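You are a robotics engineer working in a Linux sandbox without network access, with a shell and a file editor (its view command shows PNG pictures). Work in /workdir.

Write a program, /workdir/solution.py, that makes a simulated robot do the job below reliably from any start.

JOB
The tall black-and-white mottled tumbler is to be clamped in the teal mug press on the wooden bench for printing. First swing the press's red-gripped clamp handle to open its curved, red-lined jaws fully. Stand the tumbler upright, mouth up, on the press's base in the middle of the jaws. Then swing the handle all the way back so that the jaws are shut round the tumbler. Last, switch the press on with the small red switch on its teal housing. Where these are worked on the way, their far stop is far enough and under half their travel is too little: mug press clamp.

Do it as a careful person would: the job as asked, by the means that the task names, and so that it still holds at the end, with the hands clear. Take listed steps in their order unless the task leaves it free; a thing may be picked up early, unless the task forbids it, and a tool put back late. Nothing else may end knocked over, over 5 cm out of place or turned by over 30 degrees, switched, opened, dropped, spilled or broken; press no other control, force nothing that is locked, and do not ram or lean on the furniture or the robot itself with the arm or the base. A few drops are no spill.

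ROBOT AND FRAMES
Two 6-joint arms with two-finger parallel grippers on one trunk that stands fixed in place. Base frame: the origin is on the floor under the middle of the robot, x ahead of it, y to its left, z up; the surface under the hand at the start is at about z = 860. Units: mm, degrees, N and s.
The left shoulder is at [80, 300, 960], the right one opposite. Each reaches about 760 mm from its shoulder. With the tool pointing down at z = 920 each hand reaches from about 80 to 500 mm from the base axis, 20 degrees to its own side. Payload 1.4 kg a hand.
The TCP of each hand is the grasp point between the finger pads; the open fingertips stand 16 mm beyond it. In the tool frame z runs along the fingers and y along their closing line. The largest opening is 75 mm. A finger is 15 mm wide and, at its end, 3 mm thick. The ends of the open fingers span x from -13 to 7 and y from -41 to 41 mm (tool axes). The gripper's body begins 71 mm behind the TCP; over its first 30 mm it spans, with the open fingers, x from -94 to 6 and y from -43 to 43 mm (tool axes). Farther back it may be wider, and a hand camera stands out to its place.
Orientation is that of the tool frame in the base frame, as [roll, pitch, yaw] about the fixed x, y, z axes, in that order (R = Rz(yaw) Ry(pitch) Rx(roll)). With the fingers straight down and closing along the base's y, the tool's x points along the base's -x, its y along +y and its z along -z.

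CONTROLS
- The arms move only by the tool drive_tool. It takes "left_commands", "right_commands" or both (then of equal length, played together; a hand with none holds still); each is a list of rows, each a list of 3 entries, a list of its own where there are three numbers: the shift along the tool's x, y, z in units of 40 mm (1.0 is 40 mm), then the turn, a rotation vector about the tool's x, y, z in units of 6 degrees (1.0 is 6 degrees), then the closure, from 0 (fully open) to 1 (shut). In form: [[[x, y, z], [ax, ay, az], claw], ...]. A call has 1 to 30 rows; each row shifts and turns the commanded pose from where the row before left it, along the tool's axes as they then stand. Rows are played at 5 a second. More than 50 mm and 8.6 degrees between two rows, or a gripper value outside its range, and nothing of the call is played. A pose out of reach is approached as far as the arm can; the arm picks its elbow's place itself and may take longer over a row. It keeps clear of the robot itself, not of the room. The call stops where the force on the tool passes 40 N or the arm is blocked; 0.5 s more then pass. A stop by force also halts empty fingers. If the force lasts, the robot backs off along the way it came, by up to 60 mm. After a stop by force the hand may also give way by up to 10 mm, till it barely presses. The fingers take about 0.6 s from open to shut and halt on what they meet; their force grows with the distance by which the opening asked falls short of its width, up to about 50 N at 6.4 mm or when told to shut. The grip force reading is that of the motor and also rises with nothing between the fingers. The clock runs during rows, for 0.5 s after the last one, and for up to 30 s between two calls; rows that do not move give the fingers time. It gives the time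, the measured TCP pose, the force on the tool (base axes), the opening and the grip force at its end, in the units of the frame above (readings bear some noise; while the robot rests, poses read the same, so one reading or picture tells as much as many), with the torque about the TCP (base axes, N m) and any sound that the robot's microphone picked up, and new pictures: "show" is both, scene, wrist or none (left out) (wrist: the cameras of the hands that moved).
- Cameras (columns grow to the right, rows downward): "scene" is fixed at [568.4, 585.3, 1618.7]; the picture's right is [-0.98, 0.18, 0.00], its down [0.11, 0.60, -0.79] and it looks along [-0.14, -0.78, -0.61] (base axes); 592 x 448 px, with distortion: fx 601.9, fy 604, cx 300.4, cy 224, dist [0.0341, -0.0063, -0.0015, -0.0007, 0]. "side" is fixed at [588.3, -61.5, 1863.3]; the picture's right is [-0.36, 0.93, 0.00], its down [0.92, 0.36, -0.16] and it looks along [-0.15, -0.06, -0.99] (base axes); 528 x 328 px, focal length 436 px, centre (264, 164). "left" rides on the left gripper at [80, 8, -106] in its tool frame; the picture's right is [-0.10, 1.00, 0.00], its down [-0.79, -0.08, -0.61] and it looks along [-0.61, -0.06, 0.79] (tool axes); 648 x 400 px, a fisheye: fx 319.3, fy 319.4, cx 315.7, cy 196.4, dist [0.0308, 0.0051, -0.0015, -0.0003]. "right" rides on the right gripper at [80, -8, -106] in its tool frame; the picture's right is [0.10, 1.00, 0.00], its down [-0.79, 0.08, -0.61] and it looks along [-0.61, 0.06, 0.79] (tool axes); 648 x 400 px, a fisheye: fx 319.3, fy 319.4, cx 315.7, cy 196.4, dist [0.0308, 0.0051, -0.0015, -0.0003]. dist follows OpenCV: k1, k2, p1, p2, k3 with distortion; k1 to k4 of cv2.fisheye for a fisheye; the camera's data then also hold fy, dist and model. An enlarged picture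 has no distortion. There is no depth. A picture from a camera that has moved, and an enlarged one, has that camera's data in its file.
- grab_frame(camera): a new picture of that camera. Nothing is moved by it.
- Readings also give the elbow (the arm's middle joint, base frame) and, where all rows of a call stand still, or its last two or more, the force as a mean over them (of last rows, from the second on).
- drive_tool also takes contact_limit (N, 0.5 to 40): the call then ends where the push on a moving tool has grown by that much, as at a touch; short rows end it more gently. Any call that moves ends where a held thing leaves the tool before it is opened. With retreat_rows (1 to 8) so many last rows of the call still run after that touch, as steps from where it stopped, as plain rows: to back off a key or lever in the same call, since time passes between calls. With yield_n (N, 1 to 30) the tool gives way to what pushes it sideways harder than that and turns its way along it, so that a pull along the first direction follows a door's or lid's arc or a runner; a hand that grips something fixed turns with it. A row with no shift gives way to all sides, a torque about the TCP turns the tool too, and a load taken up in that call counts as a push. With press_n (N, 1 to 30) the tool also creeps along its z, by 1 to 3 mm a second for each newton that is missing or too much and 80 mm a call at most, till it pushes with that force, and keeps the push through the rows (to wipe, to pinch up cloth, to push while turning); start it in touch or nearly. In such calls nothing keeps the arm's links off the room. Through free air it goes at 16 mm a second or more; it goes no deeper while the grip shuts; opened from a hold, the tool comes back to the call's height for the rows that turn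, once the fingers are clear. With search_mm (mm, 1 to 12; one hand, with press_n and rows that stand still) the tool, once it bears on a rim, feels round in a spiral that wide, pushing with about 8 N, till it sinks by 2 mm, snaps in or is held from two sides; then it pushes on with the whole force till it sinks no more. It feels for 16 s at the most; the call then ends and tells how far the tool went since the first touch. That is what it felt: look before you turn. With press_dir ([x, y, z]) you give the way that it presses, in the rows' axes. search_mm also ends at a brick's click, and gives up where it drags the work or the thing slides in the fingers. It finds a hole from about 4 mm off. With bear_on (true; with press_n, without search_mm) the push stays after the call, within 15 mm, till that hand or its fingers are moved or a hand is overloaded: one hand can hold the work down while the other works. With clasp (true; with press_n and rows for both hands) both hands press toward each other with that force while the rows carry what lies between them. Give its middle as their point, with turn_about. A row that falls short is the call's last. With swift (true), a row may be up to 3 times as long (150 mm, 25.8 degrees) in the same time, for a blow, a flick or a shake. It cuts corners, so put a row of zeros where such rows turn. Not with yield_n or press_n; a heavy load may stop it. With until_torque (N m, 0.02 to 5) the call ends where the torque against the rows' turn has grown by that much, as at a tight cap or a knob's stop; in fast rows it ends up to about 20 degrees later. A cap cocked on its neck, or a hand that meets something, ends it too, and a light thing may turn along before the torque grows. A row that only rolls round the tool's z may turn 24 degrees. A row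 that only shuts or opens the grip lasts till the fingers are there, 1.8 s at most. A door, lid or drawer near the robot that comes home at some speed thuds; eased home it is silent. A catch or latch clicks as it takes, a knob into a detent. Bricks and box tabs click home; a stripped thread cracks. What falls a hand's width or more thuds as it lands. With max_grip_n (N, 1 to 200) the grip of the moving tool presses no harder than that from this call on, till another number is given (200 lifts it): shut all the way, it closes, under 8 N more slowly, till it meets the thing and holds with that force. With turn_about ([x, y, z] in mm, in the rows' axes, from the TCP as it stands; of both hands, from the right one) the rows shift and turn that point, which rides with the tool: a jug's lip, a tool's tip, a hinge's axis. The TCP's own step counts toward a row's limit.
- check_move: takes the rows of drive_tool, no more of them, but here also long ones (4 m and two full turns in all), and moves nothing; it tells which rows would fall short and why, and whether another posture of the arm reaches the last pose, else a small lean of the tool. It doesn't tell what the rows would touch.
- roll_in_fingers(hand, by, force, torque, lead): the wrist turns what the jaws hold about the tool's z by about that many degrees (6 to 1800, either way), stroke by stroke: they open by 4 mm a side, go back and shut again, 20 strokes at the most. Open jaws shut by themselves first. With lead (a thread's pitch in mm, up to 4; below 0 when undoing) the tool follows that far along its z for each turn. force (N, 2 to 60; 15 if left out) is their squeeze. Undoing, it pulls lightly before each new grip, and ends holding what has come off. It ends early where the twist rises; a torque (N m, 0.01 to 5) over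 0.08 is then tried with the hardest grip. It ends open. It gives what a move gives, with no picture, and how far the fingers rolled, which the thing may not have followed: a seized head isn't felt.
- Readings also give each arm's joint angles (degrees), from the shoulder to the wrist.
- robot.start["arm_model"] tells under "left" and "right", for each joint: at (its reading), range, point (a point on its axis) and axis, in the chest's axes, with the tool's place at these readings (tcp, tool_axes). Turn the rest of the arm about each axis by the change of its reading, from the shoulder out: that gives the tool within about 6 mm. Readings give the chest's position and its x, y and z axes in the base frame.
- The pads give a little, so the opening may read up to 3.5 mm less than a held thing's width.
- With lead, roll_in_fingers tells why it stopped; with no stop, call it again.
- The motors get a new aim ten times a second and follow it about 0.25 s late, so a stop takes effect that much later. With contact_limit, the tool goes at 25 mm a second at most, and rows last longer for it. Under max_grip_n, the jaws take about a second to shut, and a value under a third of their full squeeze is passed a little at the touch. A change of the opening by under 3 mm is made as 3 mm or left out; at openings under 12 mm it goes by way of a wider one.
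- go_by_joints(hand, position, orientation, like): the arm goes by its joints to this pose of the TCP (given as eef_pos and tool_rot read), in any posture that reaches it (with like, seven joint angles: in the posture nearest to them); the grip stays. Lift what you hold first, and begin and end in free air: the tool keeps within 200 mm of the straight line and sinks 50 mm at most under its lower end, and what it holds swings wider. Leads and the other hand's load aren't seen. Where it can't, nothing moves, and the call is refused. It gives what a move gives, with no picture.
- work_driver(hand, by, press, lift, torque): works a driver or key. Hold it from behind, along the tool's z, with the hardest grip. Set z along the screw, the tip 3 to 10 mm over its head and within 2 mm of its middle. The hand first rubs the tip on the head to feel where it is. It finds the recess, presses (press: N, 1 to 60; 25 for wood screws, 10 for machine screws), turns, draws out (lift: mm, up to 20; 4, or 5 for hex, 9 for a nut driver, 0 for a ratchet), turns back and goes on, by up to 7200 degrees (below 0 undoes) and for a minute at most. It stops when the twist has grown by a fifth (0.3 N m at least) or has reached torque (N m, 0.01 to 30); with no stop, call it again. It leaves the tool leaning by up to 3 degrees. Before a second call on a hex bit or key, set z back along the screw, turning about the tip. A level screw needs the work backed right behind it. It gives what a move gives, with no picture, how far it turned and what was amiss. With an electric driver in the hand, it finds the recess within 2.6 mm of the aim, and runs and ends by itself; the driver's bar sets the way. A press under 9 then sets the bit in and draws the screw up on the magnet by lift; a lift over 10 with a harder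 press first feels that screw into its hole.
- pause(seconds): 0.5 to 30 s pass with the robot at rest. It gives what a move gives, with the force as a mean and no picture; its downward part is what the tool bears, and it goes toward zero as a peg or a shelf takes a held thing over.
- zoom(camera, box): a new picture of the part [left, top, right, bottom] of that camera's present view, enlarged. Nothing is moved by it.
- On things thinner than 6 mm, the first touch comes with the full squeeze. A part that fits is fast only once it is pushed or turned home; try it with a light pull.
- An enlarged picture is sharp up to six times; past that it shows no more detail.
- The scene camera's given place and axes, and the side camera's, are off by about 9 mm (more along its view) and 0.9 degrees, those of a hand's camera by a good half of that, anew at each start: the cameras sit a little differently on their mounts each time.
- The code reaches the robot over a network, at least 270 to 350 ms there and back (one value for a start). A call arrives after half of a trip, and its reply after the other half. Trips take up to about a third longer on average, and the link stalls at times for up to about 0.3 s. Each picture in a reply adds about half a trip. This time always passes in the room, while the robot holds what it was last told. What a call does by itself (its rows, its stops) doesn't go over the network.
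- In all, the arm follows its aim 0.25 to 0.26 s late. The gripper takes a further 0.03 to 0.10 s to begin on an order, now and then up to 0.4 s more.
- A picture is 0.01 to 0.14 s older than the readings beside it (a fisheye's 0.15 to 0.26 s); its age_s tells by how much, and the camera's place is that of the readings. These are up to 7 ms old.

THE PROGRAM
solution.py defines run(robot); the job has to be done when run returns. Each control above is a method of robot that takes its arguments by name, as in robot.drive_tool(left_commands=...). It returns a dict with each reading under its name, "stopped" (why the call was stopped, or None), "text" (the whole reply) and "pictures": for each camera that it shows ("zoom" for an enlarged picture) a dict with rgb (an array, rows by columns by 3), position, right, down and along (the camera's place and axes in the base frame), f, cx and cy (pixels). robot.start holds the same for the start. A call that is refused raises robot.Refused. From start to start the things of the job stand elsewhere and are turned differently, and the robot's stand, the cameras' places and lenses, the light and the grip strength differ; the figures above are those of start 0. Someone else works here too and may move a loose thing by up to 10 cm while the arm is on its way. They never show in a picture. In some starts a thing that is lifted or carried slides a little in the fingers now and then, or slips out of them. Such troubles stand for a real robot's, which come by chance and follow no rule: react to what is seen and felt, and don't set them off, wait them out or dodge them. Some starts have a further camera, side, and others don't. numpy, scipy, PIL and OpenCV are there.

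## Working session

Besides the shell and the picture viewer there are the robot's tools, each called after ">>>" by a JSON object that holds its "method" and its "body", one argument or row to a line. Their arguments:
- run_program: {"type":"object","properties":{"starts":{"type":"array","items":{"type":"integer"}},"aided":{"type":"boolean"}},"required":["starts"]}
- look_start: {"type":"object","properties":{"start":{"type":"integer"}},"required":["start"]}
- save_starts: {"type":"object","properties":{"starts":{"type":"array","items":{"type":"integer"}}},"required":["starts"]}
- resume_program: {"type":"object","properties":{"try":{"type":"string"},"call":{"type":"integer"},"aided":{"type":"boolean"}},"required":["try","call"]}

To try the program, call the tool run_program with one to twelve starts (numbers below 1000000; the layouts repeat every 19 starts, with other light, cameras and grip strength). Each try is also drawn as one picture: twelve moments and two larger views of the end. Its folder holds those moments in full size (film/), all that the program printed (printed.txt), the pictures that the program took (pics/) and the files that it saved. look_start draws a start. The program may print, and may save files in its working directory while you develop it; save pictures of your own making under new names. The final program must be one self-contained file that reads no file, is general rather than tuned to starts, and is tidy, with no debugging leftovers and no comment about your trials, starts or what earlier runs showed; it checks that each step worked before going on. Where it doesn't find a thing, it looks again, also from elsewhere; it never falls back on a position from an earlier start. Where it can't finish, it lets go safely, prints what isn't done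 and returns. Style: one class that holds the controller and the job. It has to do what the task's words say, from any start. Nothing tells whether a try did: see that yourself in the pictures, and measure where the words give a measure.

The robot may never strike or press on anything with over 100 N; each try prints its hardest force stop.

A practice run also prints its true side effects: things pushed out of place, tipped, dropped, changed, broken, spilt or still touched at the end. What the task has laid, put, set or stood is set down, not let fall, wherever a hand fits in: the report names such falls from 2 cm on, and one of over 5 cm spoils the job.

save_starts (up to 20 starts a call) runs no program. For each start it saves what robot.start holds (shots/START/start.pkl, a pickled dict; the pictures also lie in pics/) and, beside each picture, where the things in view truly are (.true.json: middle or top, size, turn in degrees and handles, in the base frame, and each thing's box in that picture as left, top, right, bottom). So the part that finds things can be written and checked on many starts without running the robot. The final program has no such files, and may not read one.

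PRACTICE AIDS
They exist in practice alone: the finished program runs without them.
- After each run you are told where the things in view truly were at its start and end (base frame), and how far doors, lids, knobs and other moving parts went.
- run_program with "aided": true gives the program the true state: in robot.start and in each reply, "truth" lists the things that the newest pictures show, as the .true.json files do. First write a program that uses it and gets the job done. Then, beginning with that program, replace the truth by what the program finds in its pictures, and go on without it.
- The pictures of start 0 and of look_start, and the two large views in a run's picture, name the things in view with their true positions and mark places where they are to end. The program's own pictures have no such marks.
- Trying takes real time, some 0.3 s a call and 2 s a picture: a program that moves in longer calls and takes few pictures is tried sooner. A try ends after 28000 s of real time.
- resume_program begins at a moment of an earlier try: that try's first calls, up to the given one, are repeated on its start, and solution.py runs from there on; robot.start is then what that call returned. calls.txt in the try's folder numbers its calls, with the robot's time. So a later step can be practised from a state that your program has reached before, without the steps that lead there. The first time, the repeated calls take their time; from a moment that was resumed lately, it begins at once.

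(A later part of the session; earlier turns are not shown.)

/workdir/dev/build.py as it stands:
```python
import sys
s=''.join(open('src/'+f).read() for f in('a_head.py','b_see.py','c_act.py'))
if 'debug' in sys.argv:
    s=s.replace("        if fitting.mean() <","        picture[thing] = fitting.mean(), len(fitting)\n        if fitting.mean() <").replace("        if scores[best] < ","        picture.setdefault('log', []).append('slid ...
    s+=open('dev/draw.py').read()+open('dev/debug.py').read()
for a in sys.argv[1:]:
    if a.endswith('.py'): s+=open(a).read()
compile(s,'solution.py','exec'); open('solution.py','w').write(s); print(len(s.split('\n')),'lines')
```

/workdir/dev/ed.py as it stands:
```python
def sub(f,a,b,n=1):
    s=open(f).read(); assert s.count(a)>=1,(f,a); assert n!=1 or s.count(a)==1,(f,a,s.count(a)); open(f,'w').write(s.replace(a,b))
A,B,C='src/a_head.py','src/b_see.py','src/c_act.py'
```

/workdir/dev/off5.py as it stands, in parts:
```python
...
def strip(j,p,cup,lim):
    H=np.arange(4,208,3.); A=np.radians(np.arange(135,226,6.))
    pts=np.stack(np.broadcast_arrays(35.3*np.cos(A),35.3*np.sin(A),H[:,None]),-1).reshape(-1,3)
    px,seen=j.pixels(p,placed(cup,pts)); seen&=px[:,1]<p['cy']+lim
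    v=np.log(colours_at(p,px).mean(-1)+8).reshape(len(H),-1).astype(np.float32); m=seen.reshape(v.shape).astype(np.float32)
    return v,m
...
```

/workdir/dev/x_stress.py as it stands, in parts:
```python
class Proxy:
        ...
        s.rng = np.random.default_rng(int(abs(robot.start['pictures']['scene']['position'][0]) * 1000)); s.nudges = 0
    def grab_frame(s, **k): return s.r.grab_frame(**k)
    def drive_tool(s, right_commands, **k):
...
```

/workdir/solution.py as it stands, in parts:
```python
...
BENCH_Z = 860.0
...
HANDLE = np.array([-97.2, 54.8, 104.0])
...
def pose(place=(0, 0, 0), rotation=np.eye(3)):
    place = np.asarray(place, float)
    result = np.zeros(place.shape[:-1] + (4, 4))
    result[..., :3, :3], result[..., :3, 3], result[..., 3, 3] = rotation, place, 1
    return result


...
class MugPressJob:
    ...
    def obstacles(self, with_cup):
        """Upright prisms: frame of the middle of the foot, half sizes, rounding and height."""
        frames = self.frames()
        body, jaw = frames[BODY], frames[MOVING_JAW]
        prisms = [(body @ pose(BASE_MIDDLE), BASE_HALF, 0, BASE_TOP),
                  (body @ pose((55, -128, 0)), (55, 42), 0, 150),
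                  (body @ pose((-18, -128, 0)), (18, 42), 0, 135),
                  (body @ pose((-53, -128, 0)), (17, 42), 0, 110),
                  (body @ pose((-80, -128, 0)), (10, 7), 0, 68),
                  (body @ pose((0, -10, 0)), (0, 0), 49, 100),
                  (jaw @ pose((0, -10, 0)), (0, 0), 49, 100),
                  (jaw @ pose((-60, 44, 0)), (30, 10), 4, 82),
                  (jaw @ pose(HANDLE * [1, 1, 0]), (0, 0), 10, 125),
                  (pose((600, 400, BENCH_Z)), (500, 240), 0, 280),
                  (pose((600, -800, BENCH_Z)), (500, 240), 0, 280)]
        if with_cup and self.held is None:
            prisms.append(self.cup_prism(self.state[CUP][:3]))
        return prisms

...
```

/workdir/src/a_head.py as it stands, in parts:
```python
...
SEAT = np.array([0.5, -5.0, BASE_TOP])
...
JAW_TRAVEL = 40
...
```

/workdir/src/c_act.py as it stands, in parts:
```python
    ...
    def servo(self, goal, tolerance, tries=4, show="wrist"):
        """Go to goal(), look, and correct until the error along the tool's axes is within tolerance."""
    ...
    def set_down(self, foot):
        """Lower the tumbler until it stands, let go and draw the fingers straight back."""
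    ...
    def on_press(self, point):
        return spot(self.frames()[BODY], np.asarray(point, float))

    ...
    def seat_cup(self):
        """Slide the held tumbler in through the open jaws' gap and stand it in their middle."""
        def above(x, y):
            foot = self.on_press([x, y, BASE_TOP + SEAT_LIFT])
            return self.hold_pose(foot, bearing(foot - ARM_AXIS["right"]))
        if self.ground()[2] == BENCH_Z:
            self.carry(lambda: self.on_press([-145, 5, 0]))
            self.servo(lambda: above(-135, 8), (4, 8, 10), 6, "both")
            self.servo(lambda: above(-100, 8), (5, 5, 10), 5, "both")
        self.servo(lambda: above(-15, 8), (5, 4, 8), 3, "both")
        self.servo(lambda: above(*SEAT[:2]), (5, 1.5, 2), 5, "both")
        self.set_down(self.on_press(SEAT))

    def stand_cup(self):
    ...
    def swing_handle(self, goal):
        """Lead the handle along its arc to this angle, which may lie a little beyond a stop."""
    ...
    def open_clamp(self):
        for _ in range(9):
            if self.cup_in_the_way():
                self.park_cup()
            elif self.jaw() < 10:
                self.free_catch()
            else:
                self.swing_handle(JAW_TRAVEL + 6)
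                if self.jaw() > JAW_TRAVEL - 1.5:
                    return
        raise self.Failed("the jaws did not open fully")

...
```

```bash
cd /workdir && python - <<'EOF'
exec(open('dev/ed.py').read())
sub(C,'''        self.servo(lambda: above(*SEAT[:2]), (5, 1.5, 2), 5, "both")
        self.set_down(self.on_press(SEAT))
''','''        # The wrist gives way as the tumbler touches down, which swings its foot a little forward.
        short = SEAT - [2.5, 0, 0]
        self.servo(lambda: above(*short[:2]), (5, 1.5, 2), 5, "both")
        self.set_down(self.on_press(short))
''')
sub(C,'self.swing_handle(JAW_TRAVEL + 6)','self.swing_handle(JAW_TRAVEL + 4.5)')
EOF
sed -i 's/    def grab_frame(s, \*\*k): return s.r.grab_frame(\*\*k)/&\n    def go_by_joints(s, **k): return s.r.go_by_joints(**k)/' dev/x_stress.py && sed -i 's/^SLIP_P, NUDGE_P = .*/SLIP_P, NUDGE_P = 0.12, 0.06/' dev/x_stress.py && python dev/build.py debug dev/x_stress.py
```

```text
1375 lines
```

>>> {"method": "run_program", "body": {
  "starts": [202,205,212,216,237,244],
  "aided": true
}}

```text
start 202: the program ran to its end; ended at 301 s after 126 calls; force stops 0; side effects: none; picture: runs/040_start202/film.png
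truly, at the start (base frame, mm): mug press clamp middle [613.0, -125.0, 928.0], turned to 0.0 degrees (shut 0.0, open 40.0); tall tumbler middle [393.0, -64.0, 965.0], turned 149.0 degrees; mug press cuff top [640.0, -160.0, 882.0], turned -90.0 degrees; mug press power switch middle [560.0, -288.0, 912.0], turned to -0.0 degrees (shut 0.0, open 44.0); jar candle middle [497.0, 412.0, 900.0], turned -12.0 degrees; craft paint bottle middle [585.0, 370.0, 907.0], turned -160.0 degrees; badge blank middle [440.0, 100.0, 864.0], turned 90.0 degrees; craft bench column 3 top drawer middle [542.0, 275.0, 706.0], slid to 0.0 (shut 0.0, open 410.0); badge blank middle [515.0, 100.0, 864.0], turned 90.0 degrees; craft bench column 4 top drawer middle [547.0, -171.0, 727.0], slid to 0.0 (shut 0.0, open 410.0); badge press middle [635.0, 230.0, 922.0], turned -90.0 degrees; mug press middle [660.0, -200.0, 935.0], turned -90.0 degrees; badge blank middle [590.0, 100.0, 864.0], turned 90.0 degrees; twine spool middle [667.0, 389.0, 890.0], turned -154.0 degrees; tag engraver start button middle [564.0, 550.0, 913.0], slid to -0.0 (shut 0.0, open 3.0); badge press lever middle [691.0, 230.0, 1084.0], turned to -0.0 degrees (shut 0.0, open 65.0)
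truly, at the end (base frame, mm): mug press clamp middle [613.0, -126.0, 928.0], turned to 0.0 degrees (shut 0.0, open 40.0); tall tumbler middle [640.0, -165.0, 987.0], turned 121.0 degrees; mug press cuff top [640.0, -160.0, 882.0], turned -90.0 degrees; mug press power switch middle [560.0, -288.0, 920.0], turned to 44.0 degrees (shut 0.0, open 44.0); jar candle middle [497.0, 412.0, 900.0], turned -12.0 degrees; craft paint bottle middle [585.0, 370.0, 907.0], turned -160.0 degrees; badge blank middle [440.0, 100.0, 864.0], turned 90.0 degrees; craft bench column 3 top drawer middle [542.0, 275.0, 706.0], slid to 0.0 (shut 0.0, open 410.0); badge blank middle [515.0, 100.0, 864.0], turned 90.0 degrees; badge press middle [635.0, 230.0, 922.0], turned -90.0 degrees; badge blank middle [590.0, 100.0, 864.0], turned 90.0 degrees; twine spool middle [667.0, 389.0, 890.0], turned -154.0 degrees; tag engraver start button middle [564.0, 550.0, 913.0], slid to -0.0 (shut 0.0, open 3.0); badge press lever middle [691.0, 230.0, 1084.0], turned to -0.0 degrees (shut 0.0, open 65.0); mug press middle [660.0, -200.0, 935.0], turned -90.0 degrees; craft bench column 3 second drawer middle [542.0, 275.0, 523.0], slid to 0.0 (shut 0.0, open 410.0)
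truly, parts that move: mug press clamp turns from 0 (shut) to 40 (open) degrees: 0 at the start, 0 to 40 on the way, 0 at the end; mug press power switch turns from 0 (shut) to 44 (open) degrees: -0 at the start, -0 to 44 on the way, 44 at the end; craft bench column 3 top drawer slides from 0 (shut) to 410 (open) mm: 0 at the start, 0 to 0 on the way, 0 at the end; craft bench column 4 top drawer slides from 0 (shut) to 410 (open) mm: 0 at the start, 0 to 0 on the way, 0 at the end; tag engraver start button slides from 0 (shut) to 3 (open) mm: -0 at the start, -0 to -0 on the way, -0 at the end; badge press lever turns from 0 (shut) to 65 (open) degrees: -0 at the start, -0 to -0 on the way, -0 at the end; craft bench column 3 second drawer slides from 0 (shut) to 410 (open) mm: 0 at the start, 0 to 0 on the way, 0 at the end
The tumbler is clamped in the press, and the press is on.
t 300.8 pics 106

start 205: the program ran to its end; ended at 261 s after 105 calls; force stops 0; side effects: none; picture: runs/040_start205/film.png
truly, at the start (base frame, mm): mug press clamp middle [613.0, -125.0, 928.0], turned to 0.0 degrees (shut 0.0, open 40.0); tall tumbler middle [486.0, -130.0, 965.0], turned -13.0 degrees; mug press cuff top [640.0, -160.0, 882.0], turned -90.0 degrees; mug press power switch middle [560.0, -288.0, 912.0], turned to -0.0 degrees (shut 0.0, open 44.0); jar candle middle [497.0, 412.0, 900.0], turned -12.0 degrees; craft paint bottle middle [585.0, 370.0, 907.0], turned -160.0 degrees; badge blank middle [440.0, 100.0, 864.0], turned 90.0 degrees; craft bench column 3 top drawer middle [542.0, 275.0, 706.0], slid to 0.0 (shut 0.0, open 410.0); badge blank middle [515.0, 100.0, 864.0], turned 90.0 degrees; craft bench column 4 top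 drawer middle [547.0, -171.0, 727.0], slid to 0.0 (shut 0.0, open 410.0); badge press middle [635.0, 230.0, 922.0], turned -90.0 degrees; mug press middle [660.0, -200.0, 935.0], turned -90.0 degrees; badge blank middle [590.0, 100.0, 864.0], turned 90.0 degrees; twine spool middle [667.0, 389.0, 890.0], turned -154.0 degrees; tag engraver start button middle [564.0, 550.0, 913.0], slid to -0.0 (shut 0.0, open 3.0); badge press lever middle [691.0, 230.0, 1084.0], turned to -0.0 degrees (shut 0.0, open 65.0)
truly, at the end (base frame, mm): mug press clamp middle [613.0, -125.0, 928.0], turned to 0.0 degrees (shut 0.0, open 40.0); tall tumbler middle [638.0, -165.0, 987.0], turned -24.0 degrees; mug press cuff top [640.0, -160.0, 882.0], turned -90.0 degrees; mug press power switch middle [560.0, -288.0, 920.0], turned to 44.0 degrees (shut 0.0, open 44.0); jar candle middle [497.0, 412.0, 900.0], turned -12.0 degrees; craft paint bottle middle [585.0, 370.0, 907.0], turned -160.0 degrees; badge blank middle [440.0, 100.0, 864.0], turned 90.0 degrees; craft bench column 3 top drawer middle [542.0, 275.0, 706.0], slid to 0.0 (shut 0.0, open 410.0); badge blank middle [515.0, 100.0, 864.0], turned 90.0 degrees; badge press middle [635.0, 230.0, 922.0], turned -90.0 degrees; badge blank middle [590.0, 100.0, 864.0], turned 90.0 degrees; twine spool middle [667.0, 389.0, 890.0], turned -154.0 degrees; tag engraver start button middle [564.0, 550.0, 913.0], slid to -0.0 (shut 0.0, open 3.0); badge press lever middle [691.0, 230.0, 1084.0], turned to -0.0 degrees (shut 0.0, open 65.0); pet tag middle [430.0, 660.0, 861.0], turned -90.0 degrees; mug press middle [660.0, -200.0, 935.0], turned -90.0 degrees
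truly, parts that move: mug press clamp turns from 0 (shut) to 40 (open) degrees: 0 at the start, 0 to 40 on the way, 0 at the end; mug press power switch turns from 0 (shut) to 44 (open) degrees: -0 at the start, -0 to 44 on the way, 44 at the end; craft bench column 3 top drawer slides from 0 (shut) to 410 (open) mm: 0 at the start, 0 to 0 on the way, 0 at the end; craft bench column 4 top drawer slides from 0 (shut) to 410 (open) mm: 0 at the start, 0 to 0 on the way, 0 at the end; tag engraver start button slides from 0 (shut) to 3 (open) mm: -0 at the start, -0 to -0 on the way, -0 at the end; badge press lever turns from 0 (shut) to 65 (open) degrees: -0 at the start, -0 to -0 on the way, -0 at the end
The tumbler is clamped in the press, and the press is on.
t 260.9 pics 86

start 212: the program ran to its end; ended at 310 s after 128 calls; force stops 0; side effects: none; picture: runs/040_start212/film.png
truly, at the start (base frame, mm): mug press clamp middle [613.0, -125.0, 928.0], turned to 0.0 degrees (shut 0.0, open 40.0); tall tumbler middle [408.0, -142.0, 965.0], turned 105.0 degrees; mug press cuff top [640.0, -160.0, 882.0], turned -90.0 degrees; mug press power switch middle [560.0, -288.0, 912.0], turned to -0.0 degrees (shut 0.0, open 44.0); jar candle middle [497.0, 412.0, 900.0], turned -12.0 degrees; craft paint bottle middle [585.0, 370.0, 907.0], turned -160.0 degrees; badge blank middle [440.0, 100.0, 864.0], turned 90.0 degrees; craft bench column 3 top drawer middle [542.0, 275.0, 706.0], slid to 0.0 (shut 0.0, open 410.0); badge blank middle [515.0, 100.0, 864.0], turned 90.0 degrees; craft bench column 4 top drawer middle [547.0, -171.0, 727.0], slid to 0.0 (shut 0.0, open 410.0); badge press middle [635.0, 230.0, 922.0], turned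 -90.0 degrees; mug press middle [660.0, -200.0, 935.0], turned -90.0 degrees; twine spool middle [667.0, 389.0, 890.0], turned -154.0 degrees; badge blank middle [590.0, 100.0, 864.0], turned 90.0 degrees; tag engraver start button middle [564.0, 550.0, 913.0], slid to -0.0 (shut 0.0, open 3.0); pet tag middle [430.0, 660.0, 861.0], turned -90.0 degrees
truly, at the end (base frame, mm): mug press clamp middle [611.0, -126.0, 928.0], turned to 0.0 degrees (shut 0.0, open 40.0); tall tumbler middle [636.0, -167.0, 987.0], turned 83.0 degrees; mug press cuff top [638.0, -161.0, 882.0], turned -89.0 degrees; mug press power switch middle [559.0, -289.0, 920.0], turned to 44.0 degrees (shut 0.0, open 44.0); jar candle middle [497.0, 412.0, 900.0], turned -12.0 degrees; craft paint bottle middle [585.0, 370.0, 907.0], turned -160.0 degrees; badge blank middle [440.0, 100.0, 864.0], turned 90.0 degrees; craft bench column 3 top drawer middle [542.0, 275.0, 706.0], slid to 0.0 (shut 0.0, open 410.0); badge blank middle [515.0, 100.0, 864.0], turned 90.0 degrees; badge press middle [635.0, 230.0, 922.0], turned -90.0 degrees; badge blank middle [590.0, 100.0, 864.0], turned 90.0 degrees; twine spool middle [667.0, 389.0, 890.0], turned -154.0 degrees; tag engraver start button middle [564.0, 550.0, 913.0], slid to -0.0 (shut 0.0, open 3.0); pet tag middle [430.0, 660.0, 861.0], turned -90.0 degrees; badge press lever middle [691.0, 230.0, 1084.0], turned to -0.0 degrees (shut 0.0, open 65.0); mug press middle [658.0, -200.0, 935.0], turned -89.0 degrees
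truly, parts that move: mug press clamp turns from 0 (shut) to 40 (open) degrees: 0 at the start, 0 to 40 on the way, 0 at the end; mug press power switch turns from 0 (shut) to 44 (open) degrees: -0 at the start, -0 to 44 on the way, 44 at the end; craft bench column 3 top drawer slides from 0 (shut) to 410 (open) mm: 0 at the start, 0 to 0 on the way, 0 at the end; craft bench column 4 top drawer slides from 0 (shut) to 410 (open) mm: 0 at the start, 0 to 0 on the way, 0 at the end; tag engraver start button slides from 0 (shut) to 3 (open) mm: -0 at the start, -0 to -0 on the way, -0 at the end; badge press lever turns from 0 (shut) to 65 (open) degrees: -0 at the start, -0 to -0 on the way, -0 at the end; craft bench column 3 second drawer slides from 0 (shut) to 410 (open) mm: 0 at the start, 0 to 0 on the way, 0 at the end
The tumbler is clamped in the press, and the press is on.
t 309.3 pics 109

start 216: the program ran to its end; ended at 256 s after 106 calls; force stops 0; side effects: none; picture: runs/040_start216/film.png
truly, at the start (base frame, mm): mug press clamp middle [613.0, -125.0, 928.0], turned to 0.0 degrees (shut 0.0, open 40.0); tall tumbler middle [454.0, -72.0, 965.0], turned -96.0 degrees; mug press cuff top [640.0, -160.0, 882.0], turned -90.0 degrees; mug press power switch middle [560.0, -288.0, 912.0], turned to -0.0 degrees (shut 0.0, open 44.0); jar candle middle [497.0, 412.0, 900.0], turned -12.0 degrees; craft paint bottle middle [585.0, 370.0, 907.0], turned -160.0 degrees; badge blank middle [440.0, 100.0, 864.0], turned 90.0 degrees; craft bench column 3 top drawer middle [542.0, 275.0, 706.0], slid to 0.0 (shut 0.0, open 410.0); badge blank middle [515.0, 100.0, 864.0], turned 90.0 degrees; craft bench column 4 top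 drawer middle [547.0, -171.0, 727.0], slid to 0.0 (shut 0.0, open 410.0); badge press middle [635.0, 230.0, 922.0], turned -90.0 degrees; mug press middle [660.0, -200.0, 935.0], turned -90.0 degrees; badge blank middle [590.0, 100.0, 864.0], turned 90.0 degrees; twine spool middle [667.0, 389.0, 890.0], turned -154.0 degrees; tag engraver start button middle [564.0, 550.0, 913.0], slid to -0.0 (shut 0.0, open 3.0); pet tag middle [430.0, 660.0, 861.0], turned -90.0 degrees
truly, at the end (base frame, mm): mug press clamp middle [613.0, -125.0, 928.0], turned to 0.0 degrees (shut 0.0, open 40.0); tall tumbler middle [637.0, -167.0, 987.0], turned -110.0 degrees; mug press cuff top [640.0, -160.0, 882.0], turned -90.0 degrees; mug press power switch middle [560.0, -288.0, 920.0], turned to 44.0 degrees (shut 0.0, open 44.0); jar candle middle [497.0, 412.0, 900.0], turned -12.0 degrees; craft paint bottle middle [585.0, 370.0, 907.0], turned -160.0 degrees; badge blank middle [440.0, 100.0, 864.0], turned 90.0 degrees; craft bench column 3 top drawer middle [542.0, 275.0, 706.0], slid to 0.0 (shut 0.0, open 410.0); badge blank middle [515.0, 100.0, 864.0], turned 90.0 degrees; badge press middle [635.0, 230.0, 922.0], turned -90.0 degrees; badge blank middle [590.0, 100.0, 864.0], turned 90.0 degrees; twine spool middle [667.0, 389.0, 890.0], turned -154.0 degrees; tag engraver start button middle [564.0, 550.0, 913.0], slid to -0.0 (shut 0.0, open 3.0); pet tag middle [430.0, 660.0, 861.0], turned -90.0 degrees; badge press lever middle [691.0, 230.0, 1084.0], turned to -0.0 degrees (shut 0.0, open 65.0); mug press middle [660.0, -200.0, 935.0], turned -90.0 degrees
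truly, parts that move: mug press clamp turns from 0 (shut) to 40 (open) degrees: 0 at the start, 0 to 40 on the way, 0 at the end; mug press power switch turns from 0 (shut) to 44 (open) degrees: -0 at the start, -0 to 44 on the way, 44 at the end; craft bench column 3 top drawer slides from 0 (shut) to 410 (open) mm: 0 at the start, 0 to 0 on the way, 0 at the end; craft bench column 4 top drawer slides from 0 (shut) to 410 (open) mm: 0 at the start, 0 to 0 on the way, 0 at the end; tag engraver start button slides from 0 (shut) to 3 (open) mm: -0 at the start, -0 to -0 on the way, -0 at the end; badge press lever turns from 0 (shut) to 65 (open) degrees: -0 at the start, -0 to -0 on the way, -0 at the end
The tumbler is clamped in the press, and the press is on.
t 255.5 pics 92

start 237: the program ran to its end; ended at 319 s after 131 calls; force stops 0; side effects: none; picture: runs/040_start237/film.png
truly, at the start (base frame, mm): mug press clamp middle [663.0, -125.0, 928.0], turned to 0.0 degrees (shut 0.0, open 40.0); tall tumbler middle [440.0, -239.0, 965.0], turned 79.0 degrees; mug press cuff top [690.0, -160.0, 882.0], turned -90.0 degrees; mug press power switch middle [610.0, -288.0, 912.0], turned to -0.0 degrees (shut 0.0, open 44.0); jar candle middle [547.0, 412.0, 900.0], turned -12.0 degrees; badge blank middle [490.0, 100.0, 864.0], turned 90.0 degrees; mug press middle [710.0, -200.0, 935.0], turned -90.0 degrees; craft bench column 4 top drawer middle [597.0, -171.0, 727.0], slid to 0.0 (shut 0.0, open 410.0); craft paint bottle middle [635.0, 370.0, 907.0], turned -160.0 degrees; badge blank middle [565.0, 100.0, 864.0], turned 90.0 degrees; craft bench column 3 top drawer middle [592.0, 275.0, 706.0], slid to 0.0 (shut 0.0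, open 410.0); badge press middle [685.0, 230.0, 922.0], turned -90.0 degrees; badge blank middle [640.0, 100.0, 864.0], turned 90.0 degrees; twine spool middle [717.0, 389.0, 890.0], turned -154.0 degrees; tag engraver start button middle [614.0, 550.0, 913.0], slid to -0.0 (shut 0.0, open 3.0); craft bench column 4 second drawer middle [597.0, -171.0, 580.0], slid to 0.0 (shut 0.0, open 410.0)
truly, at the end (base frame, mm): mug press clamp middle [663.0, -126.0, 928.0], turned to 0.0 degrees (shut 0.0, open 40.0); tall tumbler middle [694.0, -167.0, 987.0], turned 81.0 degrees; mug press cuff top [690.0, -160.0, 882.0], turned -90.0 degrees; mug press power switch middle [610.0, -288.0, 920.0], turned to 44.0 degrees (shut 0.0, open 44.0); jar candle middle [547.0, 412.0, 900.0], turned -12.0 degrees; badge blank middle [490.0, 100.0, 864.0], turned 90.0 degrees; craft paint bottle middle [635.0, 370.0, 907.0], turned -160.0 degrees; badge blank middle [565.0, 100.0, 864.0], turned 90.0 degrees; craft bench column 3 top drawer middle [592.0, 275.0, 706.0], slid to 0.0 (shut 0.0, open 410.0); badge press middle [685.0, 230.0, 922.0], turned -90.0 degrees; badge blank middle [640.0, 100.0, 864.0], turned 90.0 degrees; tag engraver start button middle [614.0, 550.0, 913.0], slid to -0.0 (shut 0.0, open 3.0); twine spool middle [717.0, 389.0, 890.0], turned -154.0 degrees; pet tag middle [480.0, 660.0, 861.0], turned -90.0 degrees; badge press lever middle [741.0, 230.0, 1084.0], turned to -0.0 degrees (shut 0.0, open 65.0); mug press middle [710.0, -200.0, 935.0], turned -90.0 degrees
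truly, parts that move: mug press clamp turns from 0 (shut) to 40 (open) degrees: 0 at the start, 0 to 40 on the way, 0 at the end; mug press power switch turns from 0 (shut) to 44 (open) degrees: -0 at the start, -0 to 44 on the way, 44 at the end; craft bench column 4 top drawer slides from 0 (shut) to 410 (open) mm: 0 at the start, 0 to 0 on the way, 0 at the end; craft bench column 3 top drawer slides from 0 (shut) to 410 (open) mm: 0 at the start, 0 to 0 on the way, 0 at the end; tag engraver start button slides from 0 (shut) to 3 (open) mm: -0 at the start, -0 to -0 on the way, -0 at the end; craft bench column 4 second drawer slides from 0 (shut) to 410 (open) mm: 0 at the start, 0 to 0 on the way, 0 at the end; air purifier door turns from 0 (shut) to 110 (open) degrees: 0 at the start, 0 to 0 on the way, 0 at the end; badge press lever turns from 0 (shut) to 65 (open) degrees: -0 at the start, -0 to -0 on the way, -0 at the end
The tumbler is clamped in the press, and the press is on.
t 318.7 pics 117

start 244: the program ran to its end; ended at 280 s after 110 calls; force stops 0; side effects: none; picture: runs/040_start244/film.png
truly, at the start (base frame, mm): mug press clamp middle [613.0, -125.0, 928.0], turned to 0.0 degrees (shut 0.0, open 40.0); tall tumbler middle [443.0, -192.0, 965.0], turned -81.0 degrees; mug press cuff top [640.0, -160.0, 882.0], turned -90.0 degrees; mug press power switch middle [560.0, -288.0, 912.0], turned to -0.0 degrees (shut 0.0, open 44.0); jar candle middle [497.0, 412.0, 900.0], turned -12.0 degrees; craft paint bottle middle [585.0, 370.0, 907.0], turned -160.0 degrees; badge blank middle [440.0, 100.0, 864.0], turned 90.0 degrees; craft bench column 3 top drawer middle [542.0, 275.0, 706.0], slid to 0.0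 (shut 0.0, open 410.0); badge blank middle [515.0, 100.0, 864.0], turned 90.0 degrees; craft bench column 4 top drawer middle [547.0, -171.0, 727.0], slid to 0.0 (shut 0.0, open 410.0); badge press middle [635.0, 230.0, 922.0], turned -90.0 degrees; mug press middle [660.0, -200.0, 935.0], turned -90.0 degrees; badge blank middle [590.0, 100.0, 864.0], turned 90.0 degrees; twine spool middle [667.0, 389.0, 890.0], turned -154.0 degrees; tag engraver start button middle [564.0, 550.0, 913.0], slid to -0.0 (shut 0.0, open 3.0); badge press lever middle [691.0, 230.0, 1084.0], turned to -0.0 degrees (shut 0.0, open 65.0)
truly, at the end (base frame, mm): mug press clamp middle [613.0, -125.0, 928.0], turned to 0.0 degrees (shut 0.0, open 40.0); tall tumbler middle [640.0, -165.0, 987.0], turned -74.0 degrees; mug press cuff top [640.0, -160.0, 882.0], turned -90.0 degrees; mug press power switch middle [560.0, -288.0, 920.0], turned to 44.0 degrees (shut 0.0, open 44.0); jar candle middle [497.0, 412.0, 900.0], turned -12.0 degrees; craft paint bottle middle [585.0, 370.0, 907.0], turned -160.0 degrees; badge blank middle [440.0, 100.0, 864.0], turned 90.0 degrees; craft bench column 3 top drawer middle [542.0, 275.0, 706.0], slid to 0.0 (shut 0.0, open 410.0); badge blank middle [515.0, 100.0, 864.0], turned 90.0 degrees; badge press middle [635.0, 230.0, 922.0], turned -90.0 degrees; badge blank middle [590.0, 100.0, 864.0], turned 90.0 degrees; twine spool middle [667.0, 389.0, 890.0], turned -154.0 degrees; tag engraver start button middle [564.0, 550.0, 913.0], slid to -0.0 (shut 0.0, open 3.0); badge press lever middle [691.0, 230.0, 1084.0], turned to -0.0 degrees (shut 0.0, open 65.0); mug press middle [660.0, -200.0, 935.0], turned -90.0 degrees; craft bench column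 3 second drawer middle [542.0, 275.0, 523.0], slid to 0.0 (shut 0.0, open 410.0)
truly, parts that move: mug press clamp turns from 0 (shut) to 40 (open) degrees: 0 at the start, 0 to 40 on the way, 0 at the end; mug press power switch turns from 0 (shut) to 44 (open) degrees: -0 at the start, -0 to 44 on the way, 44 at the end; craft bench column 3 top drawer slides from 0 (shut) to 410 (open) mm: 0 at the start, 0 to 0 on the way, 0 at the end; craft bench column 4 top drawer slides from 0 (shut) to 410 (open) mm: 0 at the start, 0 to 0 on the way, 0 at the end; tag engraver start button slides from 0 (shut) to 3 (open) mm: -0 at the start, -0 to -0 on the way, -0 at the end; badge press lever turns from 0 (shut) to 65 (open) degrees: -0 at the start, -0 to -0 on the way, -0 at the end; craft bench column 3 second drawer slides from 0 (shut) to 410 (open) mm: 0 at the start, 0 to 0 on the way, 0 at the end
The tumbler is clamped in the press, and the press is on.
t 279.4 pics 89
```

```bash
cd /workdir && python dev/sum.py 040 | cut -c1-330; grep -c INJECT runs/040_*/trace.txt
```

```text
040_start202 catch [10, 18, 24, 27, 29, 19] sw [4, 4] seat (1.0, -4.0) maxtilt 2.0 moves [([525.0, -151.0], [515.0, -149.0])] picks 3 stops [] cut 0 bad 12 side False  
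040_start205 catch [9, 17, 23, 29, 29, 29, 15] sw [3, 5] seat (-2.0, -5.0) maxtilt 3.0 moves [] picks 2 stops [] cut 0 bad 12 side False  
040_start212 catch [10, 17, 24, 28, 31, 29, 16] sw [5, 9, 8] seat (-2.0, -3.0) maxtilt 5.0 moves [([381.0, 33.0], [379.0, 24.0]), ([376.0, 24.0], [369.0, 22.0])] picks 3 stops [] cut 0 bad 11 side False  
040_start216 catch [11, 19, 23, 27, 28, 17] sw [5, 8, 6] seat (-3.0, -7.0) maxtilt 1.0 moves [] picks 2 stops [] cut 0 bad 6 side False  
040_start237 catch [11, 19, 26, 27, 29, 16] sw [3, 6, 9] seat (4.0, -7.0) maxtilt 4.0 moves [([551.0, -150.0], [558.0, -148.0])] picks 3 stops [] cut 0 bad 16 side False  
040_start244 catch [10, 18, 25, 27, 29, 18] sw [6, 7, 8, 14] seat (0.0, -5.0) maxtilt 2.0 moves [] picks 2 stops [] cut 0 bad 5 side False  round
runs/040_start202/trace.txt:2
runs/040_start205/trace.txt:2
runs/040_start212/trace.txt:4
runs/040_start216/trace.txt:0
runs/040_start237/trace.txt:4
runs/040_start244/trace.txt:0
```

```bash
cd /workdir && python - <<'EOF'
exec(open('dev/ed.py').read())
sub(C,'''                  (jaw @ pose(HANDLE * [1, 1, 0]), (0, 0), 10, 125),
                  (pose((600, 400, BENCH_Z)), (500, 240), 0, 280),
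                  (pose((600, -800, BENCH_Z)), (500, 240), 0, 280)]
''','''                  (jaw @ pose(HANDLE * [1, 1, 0]), (0, 0), 10, 125)]
        # Other things may stand far to the left and right, so the arm keeps out of there.
        prisms += [(pose((600, y, BENCH_Z)), (500, 240), 0, 280) for y in (400, -800)]
''')
EOF
python dev/build.py && rm -rf src_v9 && cp -r src src_v9 && cp solution.py solution_clean_v9.py && python - <<'EOF'
import ast,re,collections
s=open('/workdir/solution.py').read()
print('long lines',[i+1 for i,l in enumerate(s.split('\n')) if len(l)>120])
t=ast.parse(s)
names=[n.name for n in ast.walk(t) if isinstance(n,(ast.FunctionDef,ast.ClassDef))]+[x.id for n in t.body if isinstance(n,ast.Assign) for tt in n.targets for x in ast.walk(tt) if isinstance(x,ast.Name)]
print('unused',[n for n in set(names) if len(re.findall(r'\b'+n+r'\b',s))<2])
print('io',re.findall(r'open\(|pickle|truth|\.save\(|imwrite',s))
print([l.strip() for l in s.split('\n') if '#' in l and '-----' not in l])
EOF
python -m pyflakes solution.py 2>&1 | head; python dev/off9.py 2>&1 | tail -8
```

```text
1289 lines
long lines []
unused ['__init__']
io []
["# The press's own frame stands on the bench under the jaws, x toward the press's back.", 'JOINT_STIFFNESS = np.array([80, 80, 80, 12, 10.5, 10])  # N m per radian', '# Balls (x, y, z, radius) in the tool frame that cover the hand.', "# Layout of the filter's state. The tumbler has a place and two leans; while it is held, they are", "# taken from the grip, and the third entry is the grip's height above its foot.", '# Neighbouring points err alike, so the last round, which sets the covariance, trusts them less.', "# The hand's camera has the nearer view of the tumbler, so it counts if it fits well on its own.", "# Gloss runs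 along the tumbler and the hand's shadow across it: both are taken out.", '# The cameras disagree by a few centimetres about where a thing is.', '# Other things may stand far to the left and right, so the arm keeps out of there.', '# The wrist gives way as the tumbler touches down, which swings its foot a little forward.']
python3.13: No module named pyflakes
 123 P1  7 yaw 0.1 C1  15 sc p0.86/318 c0.84/80 si p0.59/343 c0.21/57
 200 P1  3 yaw -0.3 C0 400 sc p0.88/255 c0.21/76 si p0.81/387 c0.90/112
 231 P1  7 yaw 0.4 C0 436 sc p0.78/293 c0.49/49 si p0.86/364 c0.81/116
 256 P1  3 yaw 0.3 C0 499 sc p0.91/184 c0.28/116 si p0.44/338 c0.58/116
119 press 119 cup 116 rel err [ 1.3  3.  15.1] abs [ 6.6 12.5 19.7]
```

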